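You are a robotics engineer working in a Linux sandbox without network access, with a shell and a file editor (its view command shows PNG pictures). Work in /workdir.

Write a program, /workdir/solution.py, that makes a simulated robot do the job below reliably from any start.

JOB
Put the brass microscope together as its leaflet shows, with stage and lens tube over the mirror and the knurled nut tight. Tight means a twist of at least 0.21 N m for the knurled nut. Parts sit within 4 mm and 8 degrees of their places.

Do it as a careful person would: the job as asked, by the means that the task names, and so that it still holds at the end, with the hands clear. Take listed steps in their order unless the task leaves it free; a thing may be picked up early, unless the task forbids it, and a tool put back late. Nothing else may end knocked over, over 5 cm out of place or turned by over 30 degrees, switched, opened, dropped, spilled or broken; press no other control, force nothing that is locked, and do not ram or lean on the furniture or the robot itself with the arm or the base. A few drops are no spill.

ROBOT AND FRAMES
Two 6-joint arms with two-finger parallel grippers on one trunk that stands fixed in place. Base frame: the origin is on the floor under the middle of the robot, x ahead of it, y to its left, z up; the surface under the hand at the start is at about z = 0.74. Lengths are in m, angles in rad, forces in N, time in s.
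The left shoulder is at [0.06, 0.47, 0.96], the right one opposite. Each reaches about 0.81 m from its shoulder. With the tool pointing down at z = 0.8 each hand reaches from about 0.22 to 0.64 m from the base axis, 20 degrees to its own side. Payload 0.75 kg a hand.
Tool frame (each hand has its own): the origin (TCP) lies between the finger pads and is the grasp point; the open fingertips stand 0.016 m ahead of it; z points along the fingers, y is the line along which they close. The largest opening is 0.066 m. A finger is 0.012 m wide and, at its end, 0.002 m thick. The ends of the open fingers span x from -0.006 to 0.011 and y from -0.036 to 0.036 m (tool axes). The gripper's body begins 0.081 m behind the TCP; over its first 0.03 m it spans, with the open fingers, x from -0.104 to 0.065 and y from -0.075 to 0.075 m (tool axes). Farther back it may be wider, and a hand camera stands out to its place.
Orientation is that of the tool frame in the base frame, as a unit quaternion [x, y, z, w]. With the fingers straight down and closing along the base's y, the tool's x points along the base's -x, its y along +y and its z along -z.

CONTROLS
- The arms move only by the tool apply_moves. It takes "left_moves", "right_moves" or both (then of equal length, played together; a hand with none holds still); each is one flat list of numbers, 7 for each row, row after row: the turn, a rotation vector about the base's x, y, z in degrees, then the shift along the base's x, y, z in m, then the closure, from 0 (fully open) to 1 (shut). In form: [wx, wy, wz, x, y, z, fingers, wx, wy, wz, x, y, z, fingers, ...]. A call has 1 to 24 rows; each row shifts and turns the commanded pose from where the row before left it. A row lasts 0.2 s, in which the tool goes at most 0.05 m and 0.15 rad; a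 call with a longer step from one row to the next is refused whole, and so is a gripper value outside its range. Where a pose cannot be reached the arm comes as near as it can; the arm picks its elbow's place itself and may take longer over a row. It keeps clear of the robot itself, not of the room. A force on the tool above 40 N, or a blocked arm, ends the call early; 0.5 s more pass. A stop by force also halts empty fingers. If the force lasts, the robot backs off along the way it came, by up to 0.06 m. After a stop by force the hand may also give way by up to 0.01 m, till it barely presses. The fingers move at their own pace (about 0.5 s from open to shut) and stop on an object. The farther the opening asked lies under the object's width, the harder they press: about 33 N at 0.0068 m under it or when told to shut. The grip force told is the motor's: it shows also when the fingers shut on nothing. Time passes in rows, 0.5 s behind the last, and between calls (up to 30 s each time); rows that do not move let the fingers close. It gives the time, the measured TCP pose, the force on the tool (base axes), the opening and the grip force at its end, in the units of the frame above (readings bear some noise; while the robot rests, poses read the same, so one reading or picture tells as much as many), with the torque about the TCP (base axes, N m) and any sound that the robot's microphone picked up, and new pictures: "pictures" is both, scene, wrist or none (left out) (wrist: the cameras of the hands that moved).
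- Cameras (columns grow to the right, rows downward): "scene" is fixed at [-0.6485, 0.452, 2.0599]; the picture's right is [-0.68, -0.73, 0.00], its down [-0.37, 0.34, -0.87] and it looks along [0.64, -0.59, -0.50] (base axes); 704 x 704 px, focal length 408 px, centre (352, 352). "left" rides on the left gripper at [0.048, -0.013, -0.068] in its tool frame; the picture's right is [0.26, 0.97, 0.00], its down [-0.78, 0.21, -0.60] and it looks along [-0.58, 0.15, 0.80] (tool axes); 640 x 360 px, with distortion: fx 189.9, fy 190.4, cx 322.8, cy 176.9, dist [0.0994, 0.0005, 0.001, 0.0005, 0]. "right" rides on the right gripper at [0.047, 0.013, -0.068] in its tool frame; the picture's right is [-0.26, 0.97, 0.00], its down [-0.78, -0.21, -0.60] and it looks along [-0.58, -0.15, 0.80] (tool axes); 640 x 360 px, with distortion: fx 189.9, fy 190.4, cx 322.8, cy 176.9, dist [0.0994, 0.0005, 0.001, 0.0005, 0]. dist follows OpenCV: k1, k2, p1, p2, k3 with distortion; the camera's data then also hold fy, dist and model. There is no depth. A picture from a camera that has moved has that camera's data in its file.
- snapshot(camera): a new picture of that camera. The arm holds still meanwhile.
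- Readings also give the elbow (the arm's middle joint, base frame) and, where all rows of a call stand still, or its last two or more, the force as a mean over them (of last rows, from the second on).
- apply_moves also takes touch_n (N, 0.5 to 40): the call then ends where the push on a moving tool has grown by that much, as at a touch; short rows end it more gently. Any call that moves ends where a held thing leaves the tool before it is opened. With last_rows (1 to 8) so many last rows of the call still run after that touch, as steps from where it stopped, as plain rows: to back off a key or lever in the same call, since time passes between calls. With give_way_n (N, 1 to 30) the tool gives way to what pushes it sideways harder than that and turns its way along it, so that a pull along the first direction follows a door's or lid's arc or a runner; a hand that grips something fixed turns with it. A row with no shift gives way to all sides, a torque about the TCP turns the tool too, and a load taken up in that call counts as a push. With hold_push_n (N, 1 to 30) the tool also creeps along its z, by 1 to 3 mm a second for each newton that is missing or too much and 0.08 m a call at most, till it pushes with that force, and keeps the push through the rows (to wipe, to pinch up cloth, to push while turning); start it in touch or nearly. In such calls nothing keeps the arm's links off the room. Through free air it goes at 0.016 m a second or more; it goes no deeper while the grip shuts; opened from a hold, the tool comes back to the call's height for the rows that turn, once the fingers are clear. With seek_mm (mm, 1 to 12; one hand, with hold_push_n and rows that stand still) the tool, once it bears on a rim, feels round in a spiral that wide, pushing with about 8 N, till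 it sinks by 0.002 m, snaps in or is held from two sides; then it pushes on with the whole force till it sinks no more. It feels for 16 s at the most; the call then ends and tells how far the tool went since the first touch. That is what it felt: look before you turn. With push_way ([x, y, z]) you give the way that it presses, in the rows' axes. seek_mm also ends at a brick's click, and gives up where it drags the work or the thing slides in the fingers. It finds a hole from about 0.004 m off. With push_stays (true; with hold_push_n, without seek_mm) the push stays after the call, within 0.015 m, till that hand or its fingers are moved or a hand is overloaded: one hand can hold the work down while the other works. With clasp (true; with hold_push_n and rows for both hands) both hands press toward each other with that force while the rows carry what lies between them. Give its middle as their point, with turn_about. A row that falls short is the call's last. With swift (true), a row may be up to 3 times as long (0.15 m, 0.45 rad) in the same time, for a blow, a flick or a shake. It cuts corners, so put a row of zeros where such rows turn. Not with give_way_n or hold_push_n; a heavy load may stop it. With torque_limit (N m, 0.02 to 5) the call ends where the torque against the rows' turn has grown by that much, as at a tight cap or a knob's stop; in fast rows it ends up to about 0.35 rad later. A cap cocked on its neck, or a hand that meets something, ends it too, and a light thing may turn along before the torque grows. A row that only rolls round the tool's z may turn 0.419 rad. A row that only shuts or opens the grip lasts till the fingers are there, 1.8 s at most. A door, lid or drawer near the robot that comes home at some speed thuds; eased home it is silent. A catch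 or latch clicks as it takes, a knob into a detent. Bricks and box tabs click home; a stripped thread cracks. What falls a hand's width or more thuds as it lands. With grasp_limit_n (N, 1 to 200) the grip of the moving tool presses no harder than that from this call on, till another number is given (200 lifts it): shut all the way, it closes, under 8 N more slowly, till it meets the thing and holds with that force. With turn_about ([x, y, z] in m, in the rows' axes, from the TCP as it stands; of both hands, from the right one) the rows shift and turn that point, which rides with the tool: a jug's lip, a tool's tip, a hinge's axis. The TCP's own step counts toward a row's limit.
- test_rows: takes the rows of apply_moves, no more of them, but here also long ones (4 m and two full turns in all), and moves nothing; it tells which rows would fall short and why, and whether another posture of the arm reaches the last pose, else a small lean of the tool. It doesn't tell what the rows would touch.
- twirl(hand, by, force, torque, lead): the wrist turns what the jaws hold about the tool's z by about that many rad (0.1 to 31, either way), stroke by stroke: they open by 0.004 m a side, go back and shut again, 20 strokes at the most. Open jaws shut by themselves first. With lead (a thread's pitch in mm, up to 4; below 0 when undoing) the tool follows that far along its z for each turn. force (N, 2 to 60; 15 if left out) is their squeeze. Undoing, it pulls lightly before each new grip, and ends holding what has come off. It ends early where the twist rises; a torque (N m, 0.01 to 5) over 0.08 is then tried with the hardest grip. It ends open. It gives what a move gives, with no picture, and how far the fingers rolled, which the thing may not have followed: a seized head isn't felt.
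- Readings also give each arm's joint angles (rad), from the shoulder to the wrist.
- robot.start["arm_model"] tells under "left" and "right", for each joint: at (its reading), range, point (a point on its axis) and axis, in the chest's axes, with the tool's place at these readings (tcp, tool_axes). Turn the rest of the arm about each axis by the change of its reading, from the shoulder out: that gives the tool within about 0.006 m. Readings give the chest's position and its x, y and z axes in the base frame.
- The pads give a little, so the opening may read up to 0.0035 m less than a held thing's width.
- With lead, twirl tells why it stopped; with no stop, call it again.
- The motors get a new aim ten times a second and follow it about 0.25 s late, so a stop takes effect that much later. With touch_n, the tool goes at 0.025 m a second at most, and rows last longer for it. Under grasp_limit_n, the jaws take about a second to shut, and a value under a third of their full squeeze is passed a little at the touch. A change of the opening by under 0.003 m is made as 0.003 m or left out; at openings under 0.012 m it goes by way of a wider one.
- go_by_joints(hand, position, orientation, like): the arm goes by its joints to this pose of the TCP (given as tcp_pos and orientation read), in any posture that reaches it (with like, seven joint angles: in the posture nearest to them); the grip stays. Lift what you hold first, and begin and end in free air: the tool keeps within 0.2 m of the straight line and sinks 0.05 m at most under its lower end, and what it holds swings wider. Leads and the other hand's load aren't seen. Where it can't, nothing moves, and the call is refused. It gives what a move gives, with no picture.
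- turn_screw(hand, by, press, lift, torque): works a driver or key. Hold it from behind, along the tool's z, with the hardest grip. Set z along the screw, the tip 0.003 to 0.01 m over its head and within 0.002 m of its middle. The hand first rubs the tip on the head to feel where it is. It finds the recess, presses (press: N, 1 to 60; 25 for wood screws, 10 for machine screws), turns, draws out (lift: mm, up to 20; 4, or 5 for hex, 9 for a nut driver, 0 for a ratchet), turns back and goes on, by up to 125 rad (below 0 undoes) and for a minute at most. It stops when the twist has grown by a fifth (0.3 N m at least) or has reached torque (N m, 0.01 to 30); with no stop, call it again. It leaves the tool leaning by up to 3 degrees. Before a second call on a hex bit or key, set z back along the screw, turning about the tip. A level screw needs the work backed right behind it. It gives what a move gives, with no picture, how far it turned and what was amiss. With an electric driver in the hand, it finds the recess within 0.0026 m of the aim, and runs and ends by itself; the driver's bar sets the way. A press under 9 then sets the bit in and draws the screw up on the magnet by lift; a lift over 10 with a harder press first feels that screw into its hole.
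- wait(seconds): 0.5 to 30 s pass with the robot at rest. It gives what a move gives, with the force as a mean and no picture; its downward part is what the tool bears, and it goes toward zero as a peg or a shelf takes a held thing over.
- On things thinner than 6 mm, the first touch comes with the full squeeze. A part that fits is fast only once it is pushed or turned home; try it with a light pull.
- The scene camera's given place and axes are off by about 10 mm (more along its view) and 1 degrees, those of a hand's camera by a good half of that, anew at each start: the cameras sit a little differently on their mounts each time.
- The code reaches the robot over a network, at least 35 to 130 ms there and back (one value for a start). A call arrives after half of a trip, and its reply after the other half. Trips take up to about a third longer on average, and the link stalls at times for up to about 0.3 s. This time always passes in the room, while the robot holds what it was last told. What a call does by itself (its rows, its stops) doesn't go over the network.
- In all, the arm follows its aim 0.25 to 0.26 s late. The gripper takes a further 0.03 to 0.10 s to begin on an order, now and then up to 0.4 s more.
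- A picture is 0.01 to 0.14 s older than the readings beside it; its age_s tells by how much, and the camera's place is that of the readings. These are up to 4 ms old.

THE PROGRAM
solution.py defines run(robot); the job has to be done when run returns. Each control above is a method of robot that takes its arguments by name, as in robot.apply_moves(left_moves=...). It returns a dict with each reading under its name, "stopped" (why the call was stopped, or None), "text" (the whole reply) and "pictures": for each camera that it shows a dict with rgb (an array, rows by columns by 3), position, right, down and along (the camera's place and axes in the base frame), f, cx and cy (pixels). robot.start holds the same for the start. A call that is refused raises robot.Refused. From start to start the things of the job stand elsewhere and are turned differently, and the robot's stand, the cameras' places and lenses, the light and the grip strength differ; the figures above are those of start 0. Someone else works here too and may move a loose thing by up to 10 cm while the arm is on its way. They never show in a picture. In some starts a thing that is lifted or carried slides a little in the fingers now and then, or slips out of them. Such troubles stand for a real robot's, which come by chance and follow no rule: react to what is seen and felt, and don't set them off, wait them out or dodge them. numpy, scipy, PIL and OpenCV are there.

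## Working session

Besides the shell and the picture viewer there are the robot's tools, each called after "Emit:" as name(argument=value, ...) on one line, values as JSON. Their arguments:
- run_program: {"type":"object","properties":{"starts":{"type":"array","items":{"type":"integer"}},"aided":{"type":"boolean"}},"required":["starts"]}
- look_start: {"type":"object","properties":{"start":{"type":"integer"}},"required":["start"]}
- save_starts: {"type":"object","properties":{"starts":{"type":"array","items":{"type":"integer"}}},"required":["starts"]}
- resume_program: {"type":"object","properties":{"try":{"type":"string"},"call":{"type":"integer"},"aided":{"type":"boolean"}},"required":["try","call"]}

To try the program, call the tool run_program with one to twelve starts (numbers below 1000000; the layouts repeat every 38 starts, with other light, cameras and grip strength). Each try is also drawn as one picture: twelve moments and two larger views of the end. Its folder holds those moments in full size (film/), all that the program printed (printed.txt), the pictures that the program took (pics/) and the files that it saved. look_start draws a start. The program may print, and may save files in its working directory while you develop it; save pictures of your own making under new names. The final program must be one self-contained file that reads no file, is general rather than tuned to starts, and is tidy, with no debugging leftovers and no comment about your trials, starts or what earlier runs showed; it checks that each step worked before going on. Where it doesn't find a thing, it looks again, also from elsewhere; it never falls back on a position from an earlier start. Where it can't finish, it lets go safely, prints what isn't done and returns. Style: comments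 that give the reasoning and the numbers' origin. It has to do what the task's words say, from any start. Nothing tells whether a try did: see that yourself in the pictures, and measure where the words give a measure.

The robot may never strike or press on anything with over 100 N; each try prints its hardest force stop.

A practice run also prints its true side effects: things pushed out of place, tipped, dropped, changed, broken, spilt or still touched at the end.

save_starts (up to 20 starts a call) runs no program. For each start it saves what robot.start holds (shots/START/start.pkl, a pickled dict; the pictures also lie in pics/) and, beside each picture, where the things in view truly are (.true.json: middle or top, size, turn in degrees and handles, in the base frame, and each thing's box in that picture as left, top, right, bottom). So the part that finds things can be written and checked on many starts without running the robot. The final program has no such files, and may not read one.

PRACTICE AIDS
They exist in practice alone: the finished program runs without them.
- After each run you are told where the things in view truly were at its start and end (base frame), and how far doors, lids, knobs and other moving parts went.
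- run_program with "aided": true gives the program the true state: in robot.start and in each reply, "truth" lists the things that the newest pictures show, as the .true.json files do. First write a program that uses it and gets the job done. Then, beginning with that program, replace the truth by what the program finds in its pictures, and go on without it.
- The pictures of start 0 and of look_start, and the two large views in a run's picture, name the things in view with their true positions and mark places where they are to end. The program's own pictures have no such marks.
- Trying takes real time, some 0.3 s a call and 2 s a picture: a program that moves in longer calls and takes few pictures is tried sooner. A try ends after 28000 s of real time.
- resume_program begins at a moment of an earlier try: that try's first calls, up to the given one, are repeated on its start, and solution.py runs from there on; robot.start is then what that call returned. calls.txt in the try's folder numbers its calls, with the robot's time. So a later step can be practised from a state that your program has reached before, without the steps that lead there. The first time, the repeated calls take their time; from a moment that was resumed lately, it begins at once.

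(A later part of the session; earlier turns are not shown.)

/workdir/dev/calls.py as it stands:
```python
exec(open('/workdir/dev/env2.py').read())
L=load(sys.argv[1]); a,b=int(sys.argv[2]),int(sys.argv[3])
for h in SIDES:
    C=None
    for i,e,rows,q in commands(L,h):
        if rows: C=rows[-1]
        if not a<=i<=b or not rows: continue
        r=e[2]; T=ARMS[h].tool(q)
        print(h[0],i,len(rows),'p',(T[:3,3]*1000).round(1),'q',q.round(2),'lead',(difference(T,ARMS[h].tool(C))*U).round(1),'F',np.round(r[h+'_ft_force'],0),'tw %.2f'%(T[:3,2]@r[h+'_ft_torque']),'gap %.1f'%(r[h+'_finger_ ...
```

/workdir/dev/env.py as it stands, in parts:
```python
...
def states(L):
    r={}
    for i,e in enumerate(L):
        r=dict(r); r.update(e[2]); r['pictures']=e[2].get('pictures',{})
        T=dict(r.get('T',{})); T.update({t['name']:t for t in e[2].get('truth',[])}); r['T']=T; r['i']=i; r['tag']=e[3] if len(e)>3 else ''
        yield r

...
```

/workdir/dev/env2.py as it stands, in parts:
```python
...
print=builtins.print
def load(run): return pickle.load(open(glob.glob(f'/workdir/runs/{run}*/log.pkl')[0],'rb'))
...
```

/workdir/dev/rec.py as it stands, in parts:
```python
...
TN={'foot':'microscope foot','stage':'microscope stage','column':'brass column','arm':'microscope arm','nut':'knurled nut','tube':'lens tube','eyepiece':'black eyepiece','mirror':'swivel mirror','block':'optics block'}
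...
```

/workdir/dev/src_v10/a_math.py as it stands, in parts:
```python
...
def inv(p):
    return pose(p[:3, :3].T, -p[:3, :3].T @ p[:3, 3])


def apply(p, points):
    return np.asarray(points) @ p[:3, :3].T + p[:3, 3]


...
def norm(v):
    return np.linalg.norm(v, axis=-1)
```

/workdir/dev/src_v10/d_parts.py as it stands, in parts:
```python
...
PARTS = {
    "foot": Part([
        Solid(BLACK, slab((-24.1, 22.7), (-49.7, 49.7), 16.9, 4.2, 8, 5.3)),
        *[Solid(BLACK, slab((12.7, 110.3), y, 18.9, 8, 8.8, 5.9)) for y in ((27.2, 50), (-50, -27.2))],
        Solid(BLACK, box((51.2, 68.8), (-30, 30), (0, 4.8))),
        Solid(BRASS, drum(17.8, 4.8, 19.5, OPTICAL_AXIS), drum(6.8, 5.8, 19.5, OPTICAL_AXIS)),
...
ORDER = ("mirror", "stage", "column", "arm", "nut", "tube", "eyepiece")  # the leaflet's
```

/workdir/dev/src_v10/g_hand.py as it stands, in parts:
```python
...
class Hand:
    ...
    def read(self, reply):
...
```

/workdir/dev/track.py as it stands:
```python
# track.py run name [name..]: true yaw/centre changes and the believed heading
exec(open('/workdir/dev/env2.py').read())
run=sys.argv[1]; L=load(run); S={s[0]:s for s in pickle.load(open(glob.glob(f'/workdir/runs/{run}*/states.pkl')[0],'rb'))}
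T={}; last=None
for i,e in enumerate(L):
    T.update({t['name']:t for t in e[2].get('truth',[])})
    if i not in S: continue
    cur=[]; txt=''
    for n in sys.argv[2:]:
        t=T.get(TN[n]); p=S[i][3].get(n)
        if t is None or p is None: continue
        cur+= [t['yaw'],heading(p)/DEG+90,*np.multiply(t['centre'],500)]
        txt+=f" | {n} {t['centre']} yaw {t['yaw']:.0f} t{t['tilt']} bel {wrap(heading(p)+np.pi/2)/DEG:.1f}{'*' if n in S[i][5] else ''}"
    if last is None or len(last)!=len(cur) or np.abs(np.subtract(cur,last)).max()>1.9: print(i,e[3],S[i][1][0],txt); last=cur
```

```bash
cd /workdir; export OMP_NUM_THREADS=1 OPENBLAS_NUM_THREADS=1; sed -i 's/np.abs(np.subtract(cur,last)).max()/np.abs(np.subtract(cur,last)).max(initial=0)/' dev/track.py; python3 dev/track.py 033_start16 tube eyepiece  | tail -32 | cut -c1-200;  python3 dev/over.py /tmp/a.png 3 1.3 130 20 510 340 033_start16:687 033_start16:710 033_start16:744 033_start16:882 033_start16:892 033_start16:925; python3 dev/calls.py 033_start16 883 892 | cut -c1-200
```

```text
685 tube l  | tube [0.336, 0.021, 0.918] yaw -5 t2 bel 103.6 | eyepiece [0.604, -0.094, 0.757] yaw -10 t4 bel -51.9
695 tube l  | tube [0.339, 0.022, 0.898] yaw -6 t2 bel 103.7 | eyepiece [0.604, -0.094, 0.757] yaw -10 t4 bel -51.9
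708 tube l  | tube [0.339, 0.023, 0.88] yaw -15 t2 bel 103.3 | eyepiece [0.604, -0.094, 0.757] yaw -10 t4 bel -51.9
751 recover l  | tube [0.339, 0.023, 0.936] yaw -16 t2 bel 103.2 | eyepiece [0.604, -0.094, 0.757] yaw -10 t4 bel -51.9
753 recover l  | tube [0.486, 0.155, 0.796] yaw 16 t2 bel 135.0 | eyepiece [0.604, -0.094, 0.757] yaw -10 t4 bel -51.9*
780 recover l  | tube [0.556, 0.218, 0.757] yaw -34 t82 bel 176.9 | eyepiece [0.604, -0.094, 0.757] yaw -10 t4 bel -51.9*
793 recover l  | tube [0.556, 0.218, 0.757] yaw -34 t82 bel -49.5* | eyepiece [0.604, -0.094, 0.757] yaw -10 t4 bel -51.9
811 tube l  | tube [0.556, 0.218, 0.801] yaw -34 t82 bel -50.4* | eyepiece [0.604, -0.094, 0.757] yaw -10 t4 bel -51.9
815 tube l  | tube [0.343, 0.027, 0.959] yaw -103 t3 bel -166.7* | eyepiece [0.604, -0.094, 0.757] yaw -10 t4 bel -51.9
819 tube l  | tube [0.333, 0.022, 0.945] yaw -104 t2 bel -167.6* | eyepiece [0.604, -0.094, 0.757] yaw -10 t4 bel -51.9
851 tube l  | tube [0.337, 0.024, 0.879] yaw -112 t0 bel -167.0* | eyepiece [0.604, -0.094, 0.757] yaw -10 t4 bel -51.9
871 eyepiece r  | tube [0.337, 0.024, 0.879] yaw -112 t0 bel -167.1 | eyepiece [0.605, -0.095, 0.798] yaw -10 t4 bel -52.1*
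873 eyepiece r  | tube [0.337, 0.024, 0.879] yaw -112 t0 bel -167.0* | eyepiece [0.34, 0.026, 0.986] yaw 39 t2 bel -3.0*
881 eyepiece r  | tube [0.337, 0.024, 0.879] yaw -112 t0 bel -167.1* | eyepiece [0.335, 0.023, 0.965] yaw 40 t1 bel -2.3*
889 eyepiece r  | tube [0.337, 0.024, 0.879] yaw -112 t0 bel -167.1* | eyepiece [0.335, 0.025, 0.951] yaw 41 t1 bel -2.0*
931 recover r  | tube [0.337, 0.024, 0.879] yaw -111 t0 bel -167.1* | eyepiece [0.337, 0.026, 0.993] yaw 45 t8 bel -2.1*
933 eyepiece r  | tube [0.337, 0.024, 0.879] yaw -111 t0 bel -167.1* | eyepiece [0.336, 0.022, 0.98] yaw 45 t1 bel -2.3*
941 eyepiece r  | tube [0.337, 0.024, 0.879] yaw -111 t0 bel -167.1* | eyepiece [0.335, 0.021, 0.965] yaw 45 t1 bel -2.2*
948 eyepiece r  | tube [0.337, 0.024, 0.879] yaw -111 t0 bel -167.1* | eyepiece [0.335, 0.024, 0.951] yaw 45 t1 bel -2.2
990 recover r  | tube [0.337, 0.024, 0.879] yaw -110 t0 bel -167.1* | eyepiece [0.332, 0.023, 0.994] yaw 45 t2 bel -2.5*
992 eyepiece r  | tube [0.337, 0.024, 0.879] yaw -110 t0 bel -167.1* | eyepiece [0.337, 0.023, 0.99] yaw 45 t1 bel -2.5*
995 eyepiece r  | tube [0.337, 0.024, 0.879] yaw -110 t0 bel -167.1* | eyepiece [0.333, 0.023, 0.967] yaw 45 t2 bel -2.2*
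1002 eyepiece r  | tube [0.337, 0.024, 0.879] yaw -110 t0 bel -167.1* | eyepiece [0.334, 0.023, 0.951] yaw 45 t0 bel -2.1*
1044 recover r  | tube [0.337, 0.024, 0.879] yaw -109 t0 bel -167.1* | eyepiece [0.334, 0.023, 0.997] yaw 45 t1 bel -2.2*
1046 eyepiece r  | tube [0.337, 0.024, 0.879] yaw -109 t0 bel -167.1* | eyepiece [0.338, 0.024, 0.985] yaw 45 t1 bel -2.5*
1050 eyepiece r  | tube [0.337, 0.024, 0.879] yaw -109 t0 bel -167.1* | eyepiece [0.332, 0.023, 0.962] yaw 45 t1 bel -2.2*
1057 eyepiece r  | tube [0.337, 0.024, 0.879] yaw -109 t0 bel -167.1* | eyepiece [0.334, 0.022, 0.951] yaw 45 t0 bel -2.3
1079 eyepiece r  | tube [0.337, 0.024, 0.879] yaw -109 t0 bel -167.1* | eyepiece [0.337, 0.024, 0.931] yaw 46 t0 bel -2.4*
1104 eyepiece l  | tube [0.337, 0.024, 0.879] yaw -108 t0 bel -167.1* | eyepiece [0.337, 0.024, 0.931] yaw 91 t0 bel 42.7*
1142 mirror r  | tube [0.332, 0.029, 0.879] yaw -107 t0 bel -167.0 | eyepiece [0.332, 0.029, 0.931] yaw 92 t0 bel 42.8
1185 recover l  | tube [0.329, 0.036, 0.879] yaw -116 t0 bel -167.0 | eyepiece [0.33, 0.037, 0.931] yaw 82 t0 bel 42.8
1195 recover l  | tube [0.329, 0.036, 0.879] yaw -116 t0 bel -177.0 | eyepiece [0.33, 0.037, 0.931] yaw 82 t0 bel 32.8
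r 883 1 p [334.2  23.  978.5] q [1.05 0.41 1.34 0.04 0.9  0.06] lead [ 0.8  1.3  0.2 -3.9 -1.2 -4.3] F [1. 0. 1.] tw -0.00 gap 25.3   
r 884 1 p [332.2  24.1 975.4] q [1.05 0.42 1.34 0.05 0.9  0.06] lead [ 0.8  0.7  0.4 -2.5 -2.  -4.9] F [0. 1. 2.] tw -0.01 gap 25.3   
r 885 1 p [333.3  24.4 971.3] q [1.05 0.42 1.36 0.04 0.87 0.06] lead [ 0.4  0.8  0.4 -2.8 -2.7 -4.4] F [1. 2. 5.] tw 0.11 gap 25.3   
r 886 1 p [333.7  25.1 971. ] q [1.05 0.42 1.37 0.04 0.86 0.05] lead [-0.3  1.1  0.3 -3.1 -4.1 -8.1] F [1. 3. 8.] tw 0.02 gap 25.3   
r 887 1 p [333.5  24.5 970.9] q [1.06 0.42 1.37 0.04 0.86 0.06] lead [ -0.5   1.4   0.2  -3.1  -4.7 -10.6] F [-1. -2.  6.] tw -0.01 gap 25.3   
r 888 1 p [333.7  24.6 970.9] q [1.06 0.42 1.37 0.04 0.86 0.06] lead [ -0.9   1.8   0.1  -3.   -5.2 -13. ] F [1. 2. 6.] tw -0.02 gap 25.3   
r 889 1 p [333.7  24.6 970.8] q [1.06 0.42 1.37 0.04 0.86 0.06] lead [ -0.9   1.8   0.1  -3.   -5.2 -12.9] F [1. 2. 8.] tw 0.00 gap 25.3 P  
r 890 1 p [333.   23.5 971.1] q [1.06 0.42 1.36 0.04 0.87 0.05] lead [ -0.9   1.8  -0.   -3.4  -5.4 -14.3] F [-1. -1.  7.] tw 0.01 gap 25.3   
r 891 1 p [332.8  23.3 971.1] q [1.06 0.42 1.36 0.04 0.87 0.05] lead [ -1.1   2.   -0.1  -2.3  -6.  -14. ] F [-1. -3.  8.] tw 0.05 gap 25.3   
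r 892 1 p [332.7  23.  971.1] q [1.06 0.42 1.36 0.03 0.88 0.07] lead [ -1.    1.9   0.1  -2.2  -4.9 -14. ] F [-2. -4.  7.] tw 0.01 gap 25.3   
```

View /tmp/a.png

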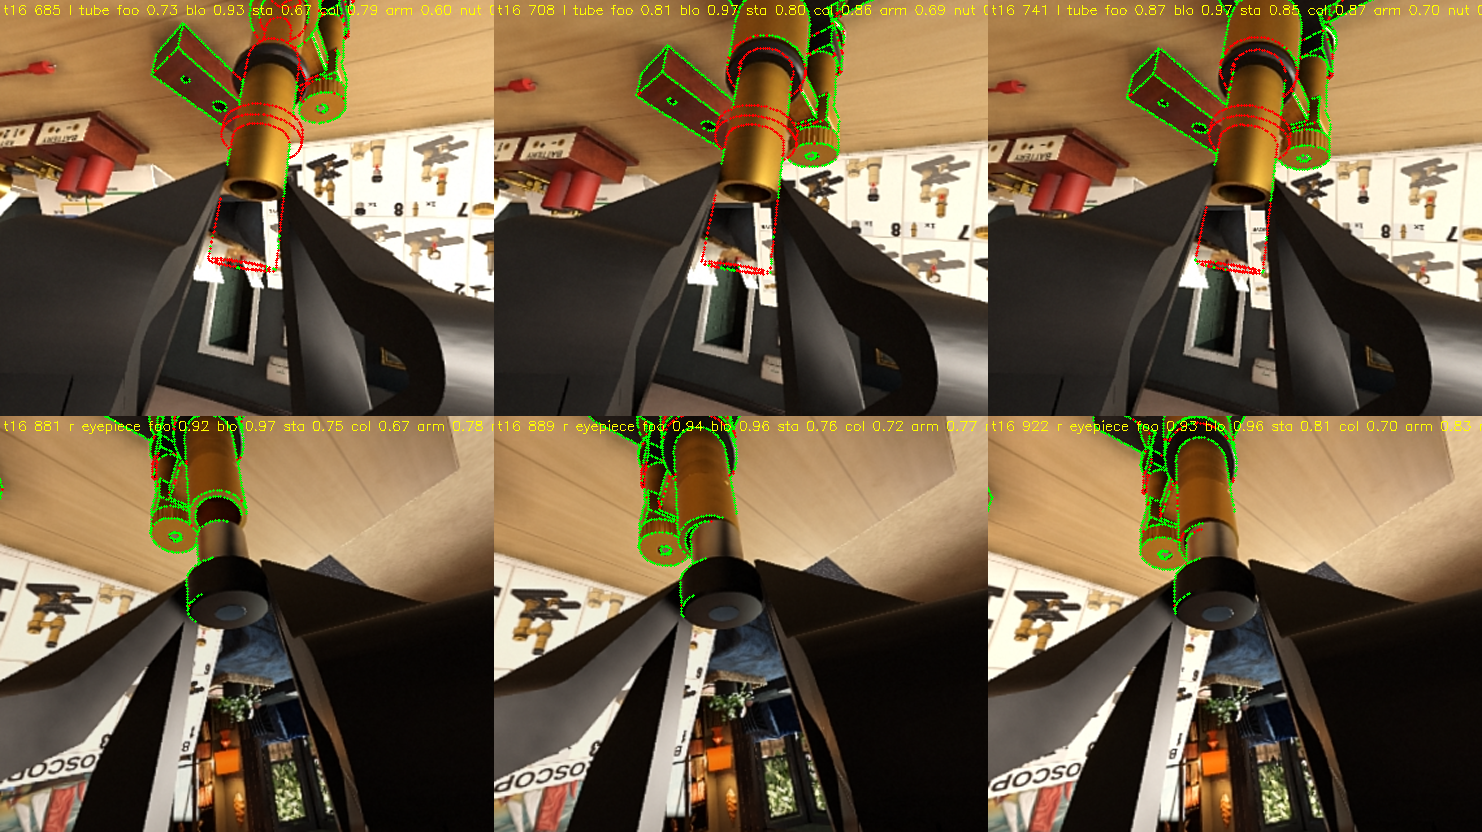

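```bash
cd /workdir; cat src/c_view.py; cat dev/env2.py; cat dev/offline.py
```

```text
# ------------------------------------------------------------------ pictures
# How each material looks beside the table's wood, measured in pictures of the kit. All are logarithms:
# the brightness and its spread; the yellowness, its change with the brightness, and its spread; the
# redness and its spread.
LOOKS = np.float32([
    (-0.15, 0.35, 0.06, -0.28, 0.11, 0.005, 0.018),   # WOOD
    (-0.59, 0.45, 0.94, -0.40, 0.27, -0.106, 0.055),  # BRASS
    (-1.13, 0.38, -0.22, -0.31, 0.14, 0.044, 0.030),  # BLACK
    (-0.43, 0.55, -0.03, -0.35, 0.30, 0.018, 0.030),  # STEEL
    (-0.71, 0.32, 0.33, -0.59, 0.16, 0.242, 0.065),   # RED
    (-1.65, 0.55, 0.75, 0.60, 0.50, 0.050, 0.110),    # SHADE: the inside of a hole
    (-0.50, 1.00, -0.10, 0.00, 0.60, 0.020, 0.100),   # ANY
])


class View:
    """One picture of a hand camera, with its lens model."""

    def __init__(self, picture):
        self.rgb = picture["rgb"]
        self.focal = np.array([picture["f"], picture.get("fy", picture["f"])])
        self.centre = np.array([picture["cx"], picture["cy"]]) - 0.2
        self.dist = np.asarray(picture.get("dist", np.zeros(5)), float)
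        self.size = np.array(self.rgb.shape[1::-1])
        self.hidden = np.zeros(self.rgb.shape[:2], np.uint8)
        self.wood = np.float32(self.wood_colour())
        red, green, blue = cv2.split(self.rgb / self.wood)
        self.shades = cv2.merge([(red + green + blue) / 3, red - blue])
        self.likeness = self.likeness_of(*(cv2.GaussianBlur(each, (0, 0), 0.7) + 0.08 for each in (red, green, blue)))

    def wood_colour(self):
        """The table is the commonest light orange colour in the picture."""
        rgb = self.rgb[::4, ::4].reshape(-1, 3).astype(np.float32) + 1
        warmth = np.log(rgb[:, 0] / rgb[:, 2])
        wood = (warmth > 0.3) & (warmth < 0.95) & (rgb[:, 1] > 70) & (rgb[:, 1] > 0.68 * rgb[:, 0])
        return np.median(rgb[wood], 0) if wood.sum() > 200 else np.array([190.0, 150.0, 105.0])

    @staticmethod
    def likeness_of(red, green, blue):
        """For each material, how much likelier each pixel's colour is for it than for the average one."""
        bright, yellow = np.log((red + green + blue) / 3), np.log(red / blue)
        redness = np.log(red / green) - 0.35 * yellow
        level, level_sd, tint, slope, tint_sd, hue, hue_sd = LOOKS.T[..., None, None]
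        odd = (((bright - level) / level_sd) ** 2 + ((yellow - tint - slope * (bright - level)) / tint_sd) ** 2
               + ((redness - hue) / hue_sd) ** 2)
        chance = (1 + odd / 8) ** -5 / (level_sd * tint_sd * hue_sd)  # with long tails, for glints and shadows
        return chance / chance.mean(0)

    def project(self, points):
        k1, k2, p1, p2, k3 = self.dist
        x, y = (points[..., i] / np.maximum(points[..., 2], 1e-3) for i in (0, 1))
        r2 = np.minimum(x * x + y * y, 9.0)
        grow = 1 + r2 * (k1 + r2 * (k2 + r2 * k3))
        bent = np.stack([x * grow + 2 * p1 * x * y + p2 * (r2 + 2 * x * x),
                         y * grow + 2 * p2 * x * y + p1 * (r2 + 2 * y * y)], -1)
        return bent * self.focal + self.centre

    def rays(self, pixels):
        flat = (np.asarray(pixels, float) - self.centre) / self.focal
        guess = np.c_[flat / np.sqrt(1 + self.dist[0] * (flat ** 2).sum(1, keepdims=True)), np.ones(len(flat))]
        for _ in range(5):
            slope = 1 + 2.5 * self.dist[0] * (guess[:, :2] ** 2).sum(1, keepdims=True)
            guess[:, :2] += (pixels - self.project(guess)) / self.focal / slope
        return guess / norm(guess)[:, None]

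    def inside(self, pixels, margin=2):
        return ((pixels > margin) & (pixels < self.size - 1 - margin)).all(-1)

    def spots(self, pixels):
        """The nearest pixels' rows and columns."""
        spot = np.clip(np.rint(pixels), 0, self.size - 1).astype(int)
        return spot[..., 1], spot[..., 0]

    def free(self, pixels):
        """Whether these pixels lie in the picture and clear of the fingers."""
        return self.inside(pixels) & (self.hidden[self.spots(pixels)] == 0)

    def sample(self, pixels):
        pixels = np.ascontiguousarray(pixels, np.float32)
        return cv2.remap(self.shades, pixels, None, cv2.INTER_CUBIC, borderMode=cv2.BORDER_REPLICATE)

    def cover(self, solids, place):
        """The mask of the pixels that these solids cover."""
        mask = np.zeros_like(self.hidden)
        for solid in solids:
            ends = apply(place, solid.hull.points)[solid.hull.ends]
            along = np.linspace(0, 1, 6)[:, None, None]
            points = (ends[:, 0] * along + ends[:, 1] * (1 - along)).reshape(-1, 3)
            points = points[points[:, 2] > 2 * MM]
            if len(points) > 2:
                # Straight lines bend in the picture, so take the outline before the lens.
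                ring = cv2.convexHull(np.float32(points[:, :2] / points[:, 2:]))[:, 0]
                ring = np.linspace(ring, np.roll(ring, -1, 0), 16, axis=1).reshape(-1, 2)
                outline = self.project(np.c_[np.clip(ring, -20, 20), np.ones(len(ring))])
                cv2.fillPoly(mask, [np.rint(outline).astype(np.int32)], 1)
        return mask


class Outline:
    """Points on those edges of a model that should show in a view, about `spacing` pixels apart."""

    def __init__(self, view, solids, place, others=(), on_table=None, spacing=2.0):
        eye = inv(place)[:3, 3]
        starts, ends = [], []
        for solid in solids:
            for is_hole, hull in enumerate((solid.hull, solid.hole)):
                if hull is not None:
                    a, b = hull.points[hull.ends[:, 0]], hull.points[hull.ends[:, 1]]
                    front = np.einsum("ijk,ik->ij", hull.normals, eye - a) > 0
                    shows = hull.sharp if is_hole else (front[:, 0] != front[:, 1]) | (front.all(1) & hull.sharp)
                    starts.append(a[shows])
                    ends.append(b[shows])
        starts, ends = np.vstack(starts), np.vstack(ends)
        # Fine steps along every edge first, then thinned to an even spacing in the picture.
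        count = np.ceil(norm(ends - starts) / (0.6 * MM)).astype(int)
        edge = np.repeat(np.arange(len(count)), count)
        part = (np.arange(len(edge)) - (np.cumsum(count) - count)[edge] + 0.5) / count[edge]
        step = (ends - starts)[edge] / count[edge, None]
        points = starts[edge] + (ends - starts)[edge] * part[:, None]
        seen = apply(place, points)
        pixels = view.project(seen)
        tangent = view.project(apply(place, points + step)) - pixels
        shown = (seen[:, 2] > 10 * MM) & view.inside(pixels) & (norm(tangent) > 1e-3)
        keep = np.nonzero(np.diff(np.cumsum(norm(tangent) * shown) // spacing, prepend=0) > 0)[0]
        self.whole = len(keep)
        keep = keep[view.free(pixels[keep])]
        pixels, tangent = pixels[keep], tangent[keep] / norm(tangent[keep])[:, None]
        across = np.c_[-tangent[:, 1], tangent[:, 0]]
        # One ray at the edge tells whether it is in sight, two to each side what meets there.
        rays = view.rays(np.vstack([pixels + side * across for side in (0, -1, 1, -2.3, 2.3)]))
        depth, normal, stuff, owner = (a.reshape(5, len(keep), *a.shape[1:])
                                       for a in cast([(solids, place), *others], rays))
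        stuff[(owner < 0) & ~on_table(rays).reshape(5, -1)] = ANY
        far = norm(seen[keep])
        clear = (depth[0] > far - 0.7 * MM) & ~((owner[1:3] > 0) & (depth[1:3] < far - 2 * MM)).any(0)
        with np.errstate(invalid="ignore"):
            jump = np.abs(depth[1] - depth[2]) > 4 * MM + 0.03 * far
        crease = ((normal[1] * normal[2]).sum(1) < 0.8) | jump
        differs, thin = stuff[1] != stuff[2], stuff[1:3] != stuff[3:]
        good = clear & (differs | crease) & (owner[1:3] == 0).any(0)
        self.points, self.pixels, self.across = points[keep][good], pixels[good], across[good]
        # A thin strip blurs into what lies beside it, and an edge within one material often doesn't show at all.
        self.stuff = np.where(thin, ANY, stuff[1:3])[:, good]
        self.weight = np.where(differs & ~thin.any(0), 1.0, 0.4)[good]

    def __len__(self):
        return len(self.points)

    def slopes(self, view, place):
        """How far each point moves across its edge (pixels) for a change of the pose."""
        moves = np.concatenate([np.cross(np.eye(3)[:, None], self.points), np.tile(np.eye(3)[:, None], (1, len(self), 1))])
        moved = view.project(apply(place, self.points + 1e-5 * moves)) - self.pixels
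        return (moved * self.across).sum(-1).T / 1e-5

    def find_edges(self, view, reach, most=5):
        """The best edges in the picture across each point: their offsets, and 0..1 for how well they match."""
        offsets = np.arange(-reach - 3, reach + 3.1, 0.5)
        line = self.pixels[:, None] + offsets[:, None] * self.across[:, None]
        along = self.across[:, None, ::-1] * (1, -1)
        shades = sum(view.sample(line + side * along) for side in (-0.8, 0, 0.8)) / 3
        slope = ndimage.gaussian_filter1d(shades, 1.2, axis=1, order=1) * 2
        strength = np.hypot(slope[..., 0], 1.5 * slope[..., 1])
        faint = 0.02 + 0.045 * shades[..., 0]  # about what grain and the wood's figure give
        before, after = np.roll(strength, 1, 1), np.roll(strength, -1, 1)
        peak = (strength > before) & (strength >= after) & (np.abs(offsets) <= reach) & view.free(line)
        match = peak * strength ** 2 / (strength ** 2 + faint ** 2)
        for stuff, samples in zip(self.stuff, (4, -4)):
            # Two pixels to each side the colour should be that of the material there.
            likeness = np.roll(view.likeness[(stuff[:, None], *view.spots(line))], samples, 1)
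            match = match * np.where(stuff[:, None] == ANY, 1, np.minimum(1, 2.5 * likeness + 0.15))
        exact = offsets + 0.25 * (after - before) / np.maximum(2 * strength - before - after, 1e-9)
        best = np.argsort(-match, 1)[:, :most]
        match = np.take_along_axis(match, best, 1)
        return np.where(match > 0, np.take_along_axis(exact, best, 1), 0), match


class Fit:
    """A model's pose in a camera from the edges in the picture, searched round a guess.

    `information` is what the picture alone tells about the pose, `score` the
    share of the outline that lies on matching edges."""
    STRAY = 0.06  # the weight of "this edge isn't there"

    def __init__(self, view, solids, guess, covariance, others, on_table, rounds=3):
        self.place, self.score, self.count, self.whole = guess, 0.0, 0, 0
        self.information = np.zeros((6, 6))
        prior = np.linalg.inv(covariance)
        for number in range(rounds):
            outline = Outline(view, solids, self.place, others, on_table)
            if len(outline) < 12:
                self.score = 0.0
                return
            slopes = outline.slopes(view, self.place)
            doubt = np.sqrt(np.einsum("ij,jk,ik->i", slopes, covariance, slopes))
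            reach = int(np.clip(2.5 * np.percentile(doubt, 80) + 2, 4, 30 if number == 0 else 8 // number))
            self.offsets, self.match = outline.find_edges(view, reach)
            self.slopes = slopes
            self.outline = outline #DBG
            # The model's own error, in pixels; it counts when the thing is near.
            self.blur = 0.2 * MM * norm(slopes[:, 3:])[:, None]
            # Errors of the model repeat along an edge: at most about 60 points count as independent.
            self.share = outline.weight / max(2.0, outline.weight.sum() / 60)
            pull = change_from(self.place, guess)
            starts = self.search(covariance, reach) if number == 0 else [np.zeros(6)]
            widths = (2.0, 1.4, 1.0, 0.7) if number == 0 else (1.0, 0.7, 0.5, 0.5)
            step = max((self.climb(start, widths, prior, pull) for start in starts), key=lambda c: c[0])[1]
            self.place = changed(self.place, step)
        self.miss = self.offsets - (slopes @ step)[:, None]
        belief = self.belief(self.miss, 0.5).sum(1)
        self.information = (slopes.T * (belief * self.share / (0.5 ** 2 + self.blur[:, 0] ** 2))) @ slopes
        self.hits = (np.minimum(2 * self.match, 1) * np.exp(-0.5 * self.miss ** 2 / (0.9 ** 2 + 3 * self.blur ** 2))).max(1)
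        self.score = np.average(self.hits, weights=outline.weight ** 2)
        self.count, self.whole = len(outline), outline.whole
        self.step = change_from(guess, self.place)
        self.pull = (self.information + prior) @ self.step
        self.surprise = self.step @ prior @ self.step

    def near(self, miss, width):
        return self.match * np.exp(-0.5 * miss ** 2 / (width ** 2 + self.blur ** 2))

    def belief(self, miss, width):
        near = self.near(miss, width)
        return near / (near.sum(1, keepdims=True) + self.STRAY)

    def search(self, covariance, reach):
        """Try many poses from the guess's spread, and return a few good ones that differ."""
        grid = np.arange(-reach - 1, reach + 1.1, 0.5)
        width = max(1.2, reach / 10)
        near = (self.match[..., None] * np.exp(-0.5 * ((self.offsets[..., None] - grid) / width) ** 2)).sum(1)
        gain = np.log1p(near / self.STRAY) * self.share[:, None]
        gain[:, [0, -1]] = 0
        draws = np.random.default_rng(0).normal(size=(2000, 6)) * 1.2
        steps = draws @ np.linalg.cholesky(covariance).T
        moves = steps @ self.slopes.T
        cells = np.clip(np.rint((moves - grid[0]) * 2), 0, len(grid) - 1).astype(int)
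        value = gain[np.arange(len(gain)), cells].sum(1) - 0.5 * (draws ** 2).sum(1)
        starts = [np.zeros(6)]
        for _ in range(4):
            best = value.argmax()
            starts.append(steps[best])
            value[np.abs(moves - moves[best]).mean(1) < width] = -np.inf
        return starts

    def climb(self, step, widths, prior, pull):
        for width in np.repeat(widths, 2):
            belief = self.belief(self.offsets - (self.slopes @ step)[:, None], width)
            weighted = self.slopes.T * self.share / (width ** 2 + self.blur[:, 0] ** 2)
            step = np.linalg.solve((weighted * belief.sum(1)) @ self.slopes + prior,
                                   weighted @ (belief * self.offsets).sum(1) + prior @ pull)
        miss = self.offsets - (self.slopes @ step)[:, None]
        near = self.near(miss, widths[-1]).sum(1)
        return self.share @ np.log1p(near / self.STRAY) - 0.5 * (step - pull) @ prior @ (step - pull), step
import glob,pickle,json,sys,time,copy
for _f in sorted(glob.glob('/workdir/src/[a-z]_*.py'))+['/workdir/dev/rec.py']: exec(compile(open(_f).read(),_f,'exec'))
print=builtins.print
def load(run): return pickle.load(open(glob.glob(f'/workdir/runs/{run}*/log.pkl')[0],'rb'))
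def shot(s): return pickle.load(open(f'/workdir/shots/{s}/start.pkl','rb'))
def tile(ims,cols,out):
    h=max(i.shape[0] for i in ims); w=max(i.shape[1] for i in ims); rows=(len(ims)+cols-1)//cols
    M=np.zeros((rows*h,cols*w,3),np.uint8)
    for k,i in enumerate(ims): M[k//cols*h:k//cols*h+i.shape[0],k%cols*w:k%cols*w+i.shape[1]]=i
    cv2.imwrite(out,M)
def measured(r,h):
    t=ARMS[h].tool(np.delete(r[h+'_joint angles'],2)); t[:3,3]=r[h+'_tcp_pos']; return t
def commands(L,h):
    """yields (i, entry, list of commanded joint rows, measured joints)"""
    C=measured(L[0][2],h)
    for i,e in enumerate(L):
        if h+'_tcp_pos' not in e[2]: continue
        rows=[]
        for row in np.reshape(e[1].get(h+'_moves',[]),(-1,7)):
            C=pose(rot(*row[:3]*DEG)@C[:3,:3],C[:3,3]+row[3:6]); rows.append(ARMS[h].joints(C))
        M=measured(e[2],h)
        yield i,e,rows,ARMS[h].joints(M)
        if e[2].get('stopped'): C=M
# replay the survey of logged runs through the detection
exec(open('/workdir/dev/env2.py').read())
import os
VERB=os.environ.get('V'); say=builtins.print
print=say if VERB else (lambda *a:None)
class Fake:
    def __init__(s,start): s.start=start
def truth_all(L):
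    T={}
    for e in L:
        for t in e[2].get('truth',[]): T.setdefault(t['name'],t)
    return T
def errors(job,T):
    P=job.places(); A={n:true_pose(n,T[TN[n]]) for n in P if TN[n] in T}; out=[]
    for n in A:
        c=shift({'foot':43.1,'stage':39.6,'arm':32.1}.get(n,0)*MM); d=difference(A[n]@c,P[n]@c)*U
        if n=='block': d[2]=abs(wrap(2*d[2]*DEG))/2/DEG
        out.append(f'{n[:3]} {d[3]:.0f},{d[4]:.0f}'+('' if PARTS[n].round else f',{d[2]:.0f}°'))
    return ' '.join(out)
def replay(run):
    L=load(run); job=Sight(Fake(L[0][2])); views=[]; ok=set(); t0=time.time(); tries=0
    for i,e in enumerate(L):
        if e[3] not in ('','survey') or len(views)>=16: break
        if i==0 or not e[2].get('pictures'): continue
        for h in job.hands.values(): h.read(e[2])
        for side,p in e[2]['pictures'].items():
            h=job.hands[side]; v=View(p); v.side,v.joints,v.gap=side,h.joints,round(h.gap/MM)
            if side not in ok:
                tries+=1
                if not job.spot_foot(v): continue
                ok.add(side)
            else: job.register(v)
            views.append(v)
    t1=time.time(); job.review(views); colours=Colours(views,job.known(),job.MIDDLE,0.44,0.07); t2=time.time()
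    missing=job.search(views,colours,set(PARTS)-set(job.belief.things()),map_table(views,job.places())[0]); t3=time.time()
    job.review(views); job.table,job.clutter=map_table(views,job.places())
    say(run,'tries',tries,'views',len(views),'missing',missing,errors(job,truth_all(L[:60])),f'{t1-t0:.0f} {t2-t1:.0f} {t3-t2:.0f} {time.time()-t3:.0f}s',flush=True)
    pickle.dump((job.places(),seen_from_above(views,job.places())),open(f'/tmp/above_{run}.pkl','wb'))
    pickle.dump((job.places(),job.table,job.clutter),open(f'/tmp/scene_{run}.pkl','wb'))
    return job,views
def draw(P,table,clutter,tag):
    im=np.zeros((*CELLS,3),np.uint8); im[table]=(90,140,170); H=np.zeros(CELLS); np.maximum.at(H,cells_of(clutter),clutter[:,2]-TABLE); H=cv2.dilate(H,np.ones((2,2)))
    im[H>0]=cv2.applyColorMap(np.uint8(H/0.27*255),cv2.COLORMAP_JET)[H>0]
    for n in P: im[cells_of(apply(P[n],PARTS[n].points))]=(255,255,255)
    im=np.ascontiguousarray(im[::-1,::-1]); cv2.putText(im,tag,(3,14),0,0.45,(0,255,255),1); return im
if __name__=='__main__':
    for run in sys.argv[1:]: replay(run)
```

```bash
cd /workdir; export OMP_NUM_THREADS=1 OPENBLAS_NUM_THREADS=1; cat > dev/held.py <<'E'
# held.py PREFIX: the fit of each held part (score, count/whole) and the error of its believed place against the truth
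exec(open('/workdir/dev/env2.py').read())
import os
for d in sorted(sum([glob.glob(f'/workdir/runs/{p}*') for p in sys.argv[1:]],[])):
    S=pickle.load(open(d+'/states.pkl','rb')); F=pickle.load(open(d+'/fits.pkl','rb')); line=''; last=None
    FF={}
    for f in F:
        if not f[7]: FF[f[0],f[2]]=f
    for i,side,gap,P,par,shown,T in S:
        for n in ORDER:
            if par.get(n)==side:
                f=FF.get((i,n))
                if n!=last: line+=f'\n  {n[:3]} {side[0]} {i}:'
                last=n; t=T.get(TN[n]); e=''
                if t and PARTS[n].round:
                    e=(apply(P[n],(0,0,PARTS[n].height/2))-t['centre'])*1000; e='' if norm(e)<4 else f'({e[0]:.0f},{e[1]:.0f},{e[2]:.0f})'
                line+=' '+(f'{f[5]*100:.0f}/{len(f[3])}' if f else '-')+('' if n in shown else '!')+e
    print(os.path.basename(d),line)
E
python3 dev/held.py 033_start16 033_start35 033_start33 033_start17 033_start28 | cut -c1-260
```

```text
033_start16 
  mir r 96: 58/442 69/465 66/464 67/467
  sta l 140: 90/808 90/805 88/784 88/786
  col r 199: -! -! -! -! -!
  arm l 262: 79/553 80/551 91/547 92/549
  nut r 313: 89/124 89/122 90/137 83/137 96/137 95/138
  tub l 672: 76/405 26/408!(0,-2,29) 28/408!(-2,-3,28) 23/408!(-2,-2,28) 24/409!(-1,-3,28) 25/348!(-1,-3,27) 24/348!(-1,-2,27) 23/343!(-1,-1,27) 23/341!(-1,-2,27) 26/401!(-1,-3,28) -!(4,-3,27) 89/337 88/337 86/336 84/336
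  eye r 865: 95/19!(-0,-5,-0) 76/70(1,-4,-1) 96/67 88/66 88/53 87/51 71/47! 75/45 82/57 80/55 79/56 75/53! 74/46! 80/45 73/45! 80/58 82/58 89/56 79/46 74/43! 76/43 73/44! 87/57 87/57 82/54 69/45! 91/134
033_start17 
  mir r 116: 54/448! 63/480 59/480 58/477
  sta l 158: 87/758 91/757 90/751 90/756
  col l 212: 91/197 94/194 93/197 94/196 88/198(3,-1,5) 92/160
  arm l 272: 81/329 83/327 82/315 81/312
  nut r 322: 76/164 89/163 83/162 85/160
  tub l 693: 90/332 89/327 90/327 90/330
  eye l 769: 85/144(2,-4,0) 87/146(2,-3,0) 83/143 90/126(3,-3,-0) 56/104(6,-3,22) 31/118!(22,10,-1) 29/123!(23,9,-1) 80/194 80/197 71/197 76/144 93/143 90/145 91/143
033_start28 
  mir r 114: 49/456! 58/481 56/482 62/484 59/486 61/486 58/482 54/478! 54/478! 42/444!
  sta l 252: 89/732 90/730 91/723 91/724 90/723
  col l 314: 87/163 85/168 88/167 91/167
  arm l 376: 77/521 83/555 90/552 90/555 90/531
  nut l 429: 95/158 93/157 93/159 93/158
  tub l 877: 86/369 88/368 86/373 86/373
  eye r 929: 84/172 86/173 85/170 85/171
033_start33 
  sta r 56: 86/689 89/692 86/688
  mir r 141: 60/474 67/470 66/479 70/477 66/478 67/482 67/483 66/483 68/484 69/483 71/485
  sta r 248: 91/674 87/665 90/675 90/677
  col l 307: 91/218 94/219 92/219 91/219
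  arm l 362: 88/451 86/455 91/451 92/452
  nut r 411: 93/156 94/157 94/158 94/157
  tub r 758: 83/385 84/383 82/382 84/382 86/383
  eye r 827: 81/198 75/201 86/199 88/198
033_start35 
  mir r 164: 68/444 69/475 68/473 69/477 70/478
  sta l 215: 85/591 79/587 90/592 90/588
  col l 276: 90/221(5,-3,0) 90/218(4,-3,0) 85/222(5,-4,2) 84/223(5,-5,2)
  arm l 328: 82/649 82/648 83/649 80/648 85/644 85/637 85/630
  nut l 404: 81/165(3,-5,-1) 66/169(3,-4,-1) 76/160(4,-3,1) 77/158(4,-3,1) 74/159(4,-3,1) 78/159(5,-3,1) 78/164(5,-3,0) 79/164(4,-2,0) 77/163(4,-3,1) 78/165(5,-2,1) 78/164(5,-2,1) 78/160(5,-2,1) 79/160(4,-3,0) 80/158(4,-3,0) 80/163(4,-2,0) 76/159(4,-3,0) 79/16
  tub l 993: 75/399(4,-4,-1) 75/397(4,-4,1) 75/404(3,-5,1) 74/406(3,-4,1) 73/364(4,-5,0)
  eye l 1056: 80/164(1,-6,-3) 81/151(1,-6,-2) 66/155(4,-2,-1) 85/189(4,-5,2) 78/178(4,-5,1)
```

```bash
cd /workdir; export OMP_NUM_THREADS=1 OPENBLAS_NUM_THREADS=1; awk '/^MOVE 791/,/^MOVE 855/' runs/033_start17/dbg.txt | grep -v cand | cut -c1-150 | head -40; python3 - <<'E'
import pickle
S=pickle.load(open('/workdir/runs/033_start17/states.pkl','rb'))
print([(s[0],s[2],s[4].get('eyepiece'),s[6].get('black eyepiece',{}).get('centre'),s[6].get('black eyepiece',{}).get('tilt')) for s in S if 790<s[0]<845])
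S=pickle.load(open('/workdir/runs/033_start16/states.pkl','rb'))
print([(s[0],s[2],s[4].get('tube'),s[6].get('lens tube',{}).get('centre')) for s in S if 660<s[0]<690])
print(U:=None, [ (s[0], (__import__('numpy').linalg.inv(s[3]['right'])@s[3]['right camera'])[:3,3].round(4)) for s in S[-1:]])
E
```

```text
MOVE 791 left eyepiece seat lean 35 [ -41.55   66.1    -2.97 -171.01 -214.31  165.71]
     pre 820 [ 1.11  0.11 19.05] 2.863350404226112
     pre 821 [ 0.96 -0.15 14.92] 3.1327629868854627
     pre 822 [ 0.6   0.1  10.89] 3.218595656098806
     pre 824 [ 1.55 -0.19  7.27] 3.4134377974652024
     pre 825 [-0.39  0.11  2.62] 3.1063175028335803
      826 0 [-0.68  0.42 18.17] [0. 0. 0.] push 4.0
      827 0 [-0.97  0.88 14.62] [0. 0. 0.] push 3.4
      828 0 [-1.08  0.5   9.18] [0. 0. 0.] push 4.8
      829 0 [-1.9   1.25  3.37] [0. 0. 0.] push 5.0
      830 0 [-1.57 -0.55  3.05] [0. 0. 0.] push 5.0
      831 1 [-2.38 -1.03  1.19] [0. 0. 0.] push 8.3
      832 0 [-1.49 -1.88 -1.09] [0. 0. 0.] push 10.8
      833 0 [-1.53 -1.71 -1.56] [0. 0. 0.] push 13.0
TROUBLE 841 the eyepiece isn't where it was [eyepiece [0.288, 0.052, 0.756] -53 t180]
MOVE 855 right eyepiece table lean 45 [ -77.37  -51.     41.61   59.31 -164.97  -18.21]
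[(793, 42, None, [0.52, 0.301, 0.752], 77), (798, 42, None, [0.52, 0.301, 0.752], 77), (808, 25, 'left', [0.52, 0.301, 0.752], 78), (814, 25, 'left', [0.52, 0.301, 0.784], 71), (817, 25, 'left', [0.345, 0.086, 0.983], 17), (822, 25, 'left', [0.344, 0.085, 0.964], 18), (840, 42, 'foot', [0.288, 0.052, 0.756], 180), (843, 66, 'foot', [0.288, 0.052, 0.756], 180)]
[(663, 40, None, [0.599, 0.04, 0.795]), (672, 23, 'left', [0.599, 0.04, 0.796]), (678, 23, 'left', [0.6, 0.039, 0.811]), (680, 23, 'left', [0.343, 0.024, 0.931]), (685, 23, 'left', [0.336, 0.021, 0.918])]
None [(1558, array([ 0.044 ,  0.0192, -0.0654]))]
```

```bash
cd /workdir; export OMP_NUM_THREADS=1 OPENBLAS_NUM_THREADS=1; python3 dev/over.py /tmp/a.png 4 1.1 150 20 490 340 033_start17:798 033_start17:808 033_start17:814 033_start17:817 033_start16:672 033_start16:678 033_start16:199 033_start16:865; python3 dev/calls.py 033_start16 668 680 | cut -c1-200;  python3 dev/calls.py 033_start17 800 817 | cut -c1-200
```

```text
l 668 1 p [600.4  44.6 830.9] q [ 0.66  1.    0.82  0.06  0.72 -0.07] lead [-0.2 -0.8 -0.1 -2.4 -3.9 16.3] F [-2.  0. -0.] tw -0.02 gap 39.8   
l 669 1 p [600.4  46.2 830. ] q [ 0.66  1.    0.82  0.05  0.73 -0.06] lead [-0.7 -1.1 -0.3 -1.8 -4.7 18.3] F [-5.  4.  0.] tw 0.03 gap 39.8   
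l 670 2 p [600.3  46.4 830. ] q [ 0.66  1.01  0.81  0.05  0.74 -0.06] lead [-0.8 -1.1 -0.1 -1.7 -4.9 18.3] F [-7.  5. -0.] tw -0.02 gap 22.9   
l 671 3 p [600.3  46.4 830.1] q [ 0.66  1.01  0.81  0.05  0.74 -0.06] lead [-0.8 -1.1 -0.1 -1.7 -4.9 18.2] F [-7.  5.  0.] tw 0.04 gap 22.9   
l 672 1 p [600.4  46.3 830.1] q [ 0.66  1.01  0.81  0.05  0.74 -0.06] lead [-0.9 -1.2 -0.1 -1.8 -4.8 18.2] F [-6.  5.  1.] tw -0.00 gap 22.9 P  
l 673 5 p [600.2  46.6 831.8] q [ 0.66  1.    0.81  0.05  0.75 -0.06] lead [-1.9 -2.5 -0.1  0.8 -7.  39.3] F [ 3. -2. -3.] tw -0.04 gap 22.9   
l 674 2 p [600.7  46.  836.4] q [ 0.66  1.01  0.78  0.04  0.77 -0.06] lead [-2.1 -2.8 -0.2  0.2 -6.5 41.7] F [ 2.  0. -4.] tw 0.03 gap 22.9   
l 675 2 p [601.3  44.9 848. ] q [ 0.66  0.99  0.78  0.05  0.78 -0.06] lead [-1.7 -2.6 -0.2 -0.8 -5.3 37.1] F [ 7. -6. -4.] tw 0.05 gap 22.9   
l 676 3 p [600.5  45.8 858.9] q [ 0.66  0.97  0.79  0.05  0.79 -0.06] lead [-1.5 -2.3 -0.3 -1.  -5.2 37.2] F [ 2. -2. -5.] tw -0.03 gap 23.2   
l 677 4 p [600.2  45.7 873.6] q [ 0.66  0.96  0.75  0.05  0.85 -0.06] lead [-1.6 -2.5 -0.3 -1.3 -4.8 37.5] F [-2.  0. -4.] tw 0.04 gap 23.2   
l 678 1 p [600.2  45.7 874. ] q [ 0.66  0.96  0.75  0.05  0.85 -0.06] lead [-1.7 -2.5 -0.3 -1.3 -4.8 37.1] F [-1.  0. -5.] tw 0.04 gap 23.2 P  
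l 679 23 p [341.6  29.8 992.6] q [ 1.14  0.28  1.54 -0.46  0.9   0.81] lead [-0.6 -0.2 -0.6 -7.6 -3.1  7.6] F [ 1. -0. -1.] tw 0.01 gap 23.2   
l 680 1 p [341.6  29.8 992.4] q [ 1.14  0.28  1.54 -0.46  0.9   0.8 ] lead [-0.6 -0.2 -0.4 -7.6 -3.1  7.8] F [ 1. -0.  0.] tw 0.02 gap 23.2 P  
l 800 2 p [511.9 293.2 765.9] q [ 0.65  0.72  1.76 -1.16  0.81  2.09] lead [-0.4 -0.1  0.9  4.  -5.  -2.7] F [-4.  2.  2.] tw 0.02 gap 41.8   
l 801 1 p [512.5 293.  764.6] q [ 0.65  0.72  1.76 -1.17  0.8   2.09] lead [-0.5 -0.1  1.2  4.1 -3.9 -2.5] F [-2.  2.  2.] tw 0.00 gap 41.8   
l 802 1 p [512.8 292.5 763.3] q [ 0.65  0.73  1.76 -1.17  0.8   2.08] lead [-0.4 -0.2  1.4  4.1 -2.4 -1.5] F [-5.  2.  3.] tw 0.00 gap 41.8   
l 803 1 p [513.  292.6 763.1] q [ 0.65  0.73  1.76 -1.17  0.8   2.09] lead [-0.1 -0.3  1.4  3.9 -1.1 -0.6] F [-0.  1.  0.] tw -0.04 gap 41.8   
l 804 1 p [513.9 293.6 763.6] q [ 0.65  0.73  1.75 -1.17  0.81  2.09] lead [-0.2 -0.3  1.5  3.  -0.8 -0.2] F [-0. -0.  0.] tw 0.03 gap 41.8   
l 805 1 p [513.8 294.1 763.8] q [ 0.65  0.73  1.75 -1.17  0.81  2.09] lead [-0.3 -0.3  1.4  2.4 -0.7  0. ] F [ 3. -1. -1.] tw 0.08 gap 41.8   
l 806 2 p [513.9 295.  763.7] q [ 0.65  0.73  1.76 -1.18  0.81  2.1 ] lead [-0.3  0.1  1.4  2.3 -1.6  0.1] F [ 2. -2.  1.] tw 0.00 gap 25.5   
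l 807 3 p [513.9 295.  763.7] q [ 0.65  0.73  1.76 -1.18  0.81  2.1 ] lead [-0.3  0.1  1.4  2.3 -1.6  0.1] F [ 2. -2.  1.] tw -0.04 gap 25.5   
l 808 1 p [513.8 295.1 763.7] q [ 0.65  0.73  1.76 -1.18  0.81  2.1 ] lead [-0.4  0.   1.4  2.4 -1.7  0.1] F [ 2. -2.  1.] tw -0.03 gap 25.5 P  
l 809 4 p [515.4 294.5 771.8] q [ 0.65  0.71  1.76 -1.17  0.81  2.09] lead [-1.1 -0.8  1.5  4.6 -4.   9.3] F [ 2. -1. -4.] tw -0.04 gap 25.5   
l 810 2 p [514.9 294.3 779.1] q [ 0.64  0.69  1.77 -1.16  0.81  2.06] lead [-0.7 -0.7  1.5  3.7 -3.2  6.8] F [ 3. -2. -4.] tw -0.03 gap 25.2   
l 811 1 p [513.4 296.5 781.8] q [ 0.65  0.68  1.77 -1.14  0.83  2.05] lead [-0.9 -0.7  1.   4.1 -4.7  8.6] F [ 2. -2. -4.] tw -0.03 gap 25.2   
l 812 3 p [514.7 295.6 795.9] q [ 0.64  0.65  1.77 -1.12  0.84  2.02] lead [-0.8 -0.5  1.   2.5 -4.5  6. ] F [ 4. -3. -4.] tw -0.04 gap 25.2   
l 813 3 p [513.6 295.6 808.6] q [ 0.64  0.61  1.78 -1.1   0.85  1.98] lead [-0.7 -0.5  1.   2.3 -4.4  6.6] F [ 4. -3. -3.] tw 0.01 gap 25.2   
l 814 1 p [513.4 295.6 808.6] q [ 0.64  0.61  1.77 -1.09  0.85  1.97] lead [-0.7 -0.6  0.9  2.5 -4.4  6.6] F [ 4. -3. -4.] tw -0.04 gap 25.2 P  
l 815 24 p [ 375.7  117.8 1007.6] q [0.61 0.57 1.04 0.58 1.8  1.19] lead [-0.8  0.6 -0.4 -0.4 -2.5  1.2] F [-6.  4. -2.] tw -0.09 gap 25.2   
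l 816 6 p [363.8 101.2 998.6] q [0.61 0.61 1.07 0.72 1.79 1.1 ] lead [-0.3  0.6 -0.6 -0.3 -1.  -1.6] F [-4.  2.  0.] tw -0.05 gap 25.2   
l 817 1 p [363.8 101.3 998.5] q [0.61 0.61 1.06 0.72 1.8  1.1 ] lead [-0.3  0.5 -0.5 -0.3 -1.1 -1.5] F [-3.  2. -0.] tw -0.05 gap 25.2 P  
```

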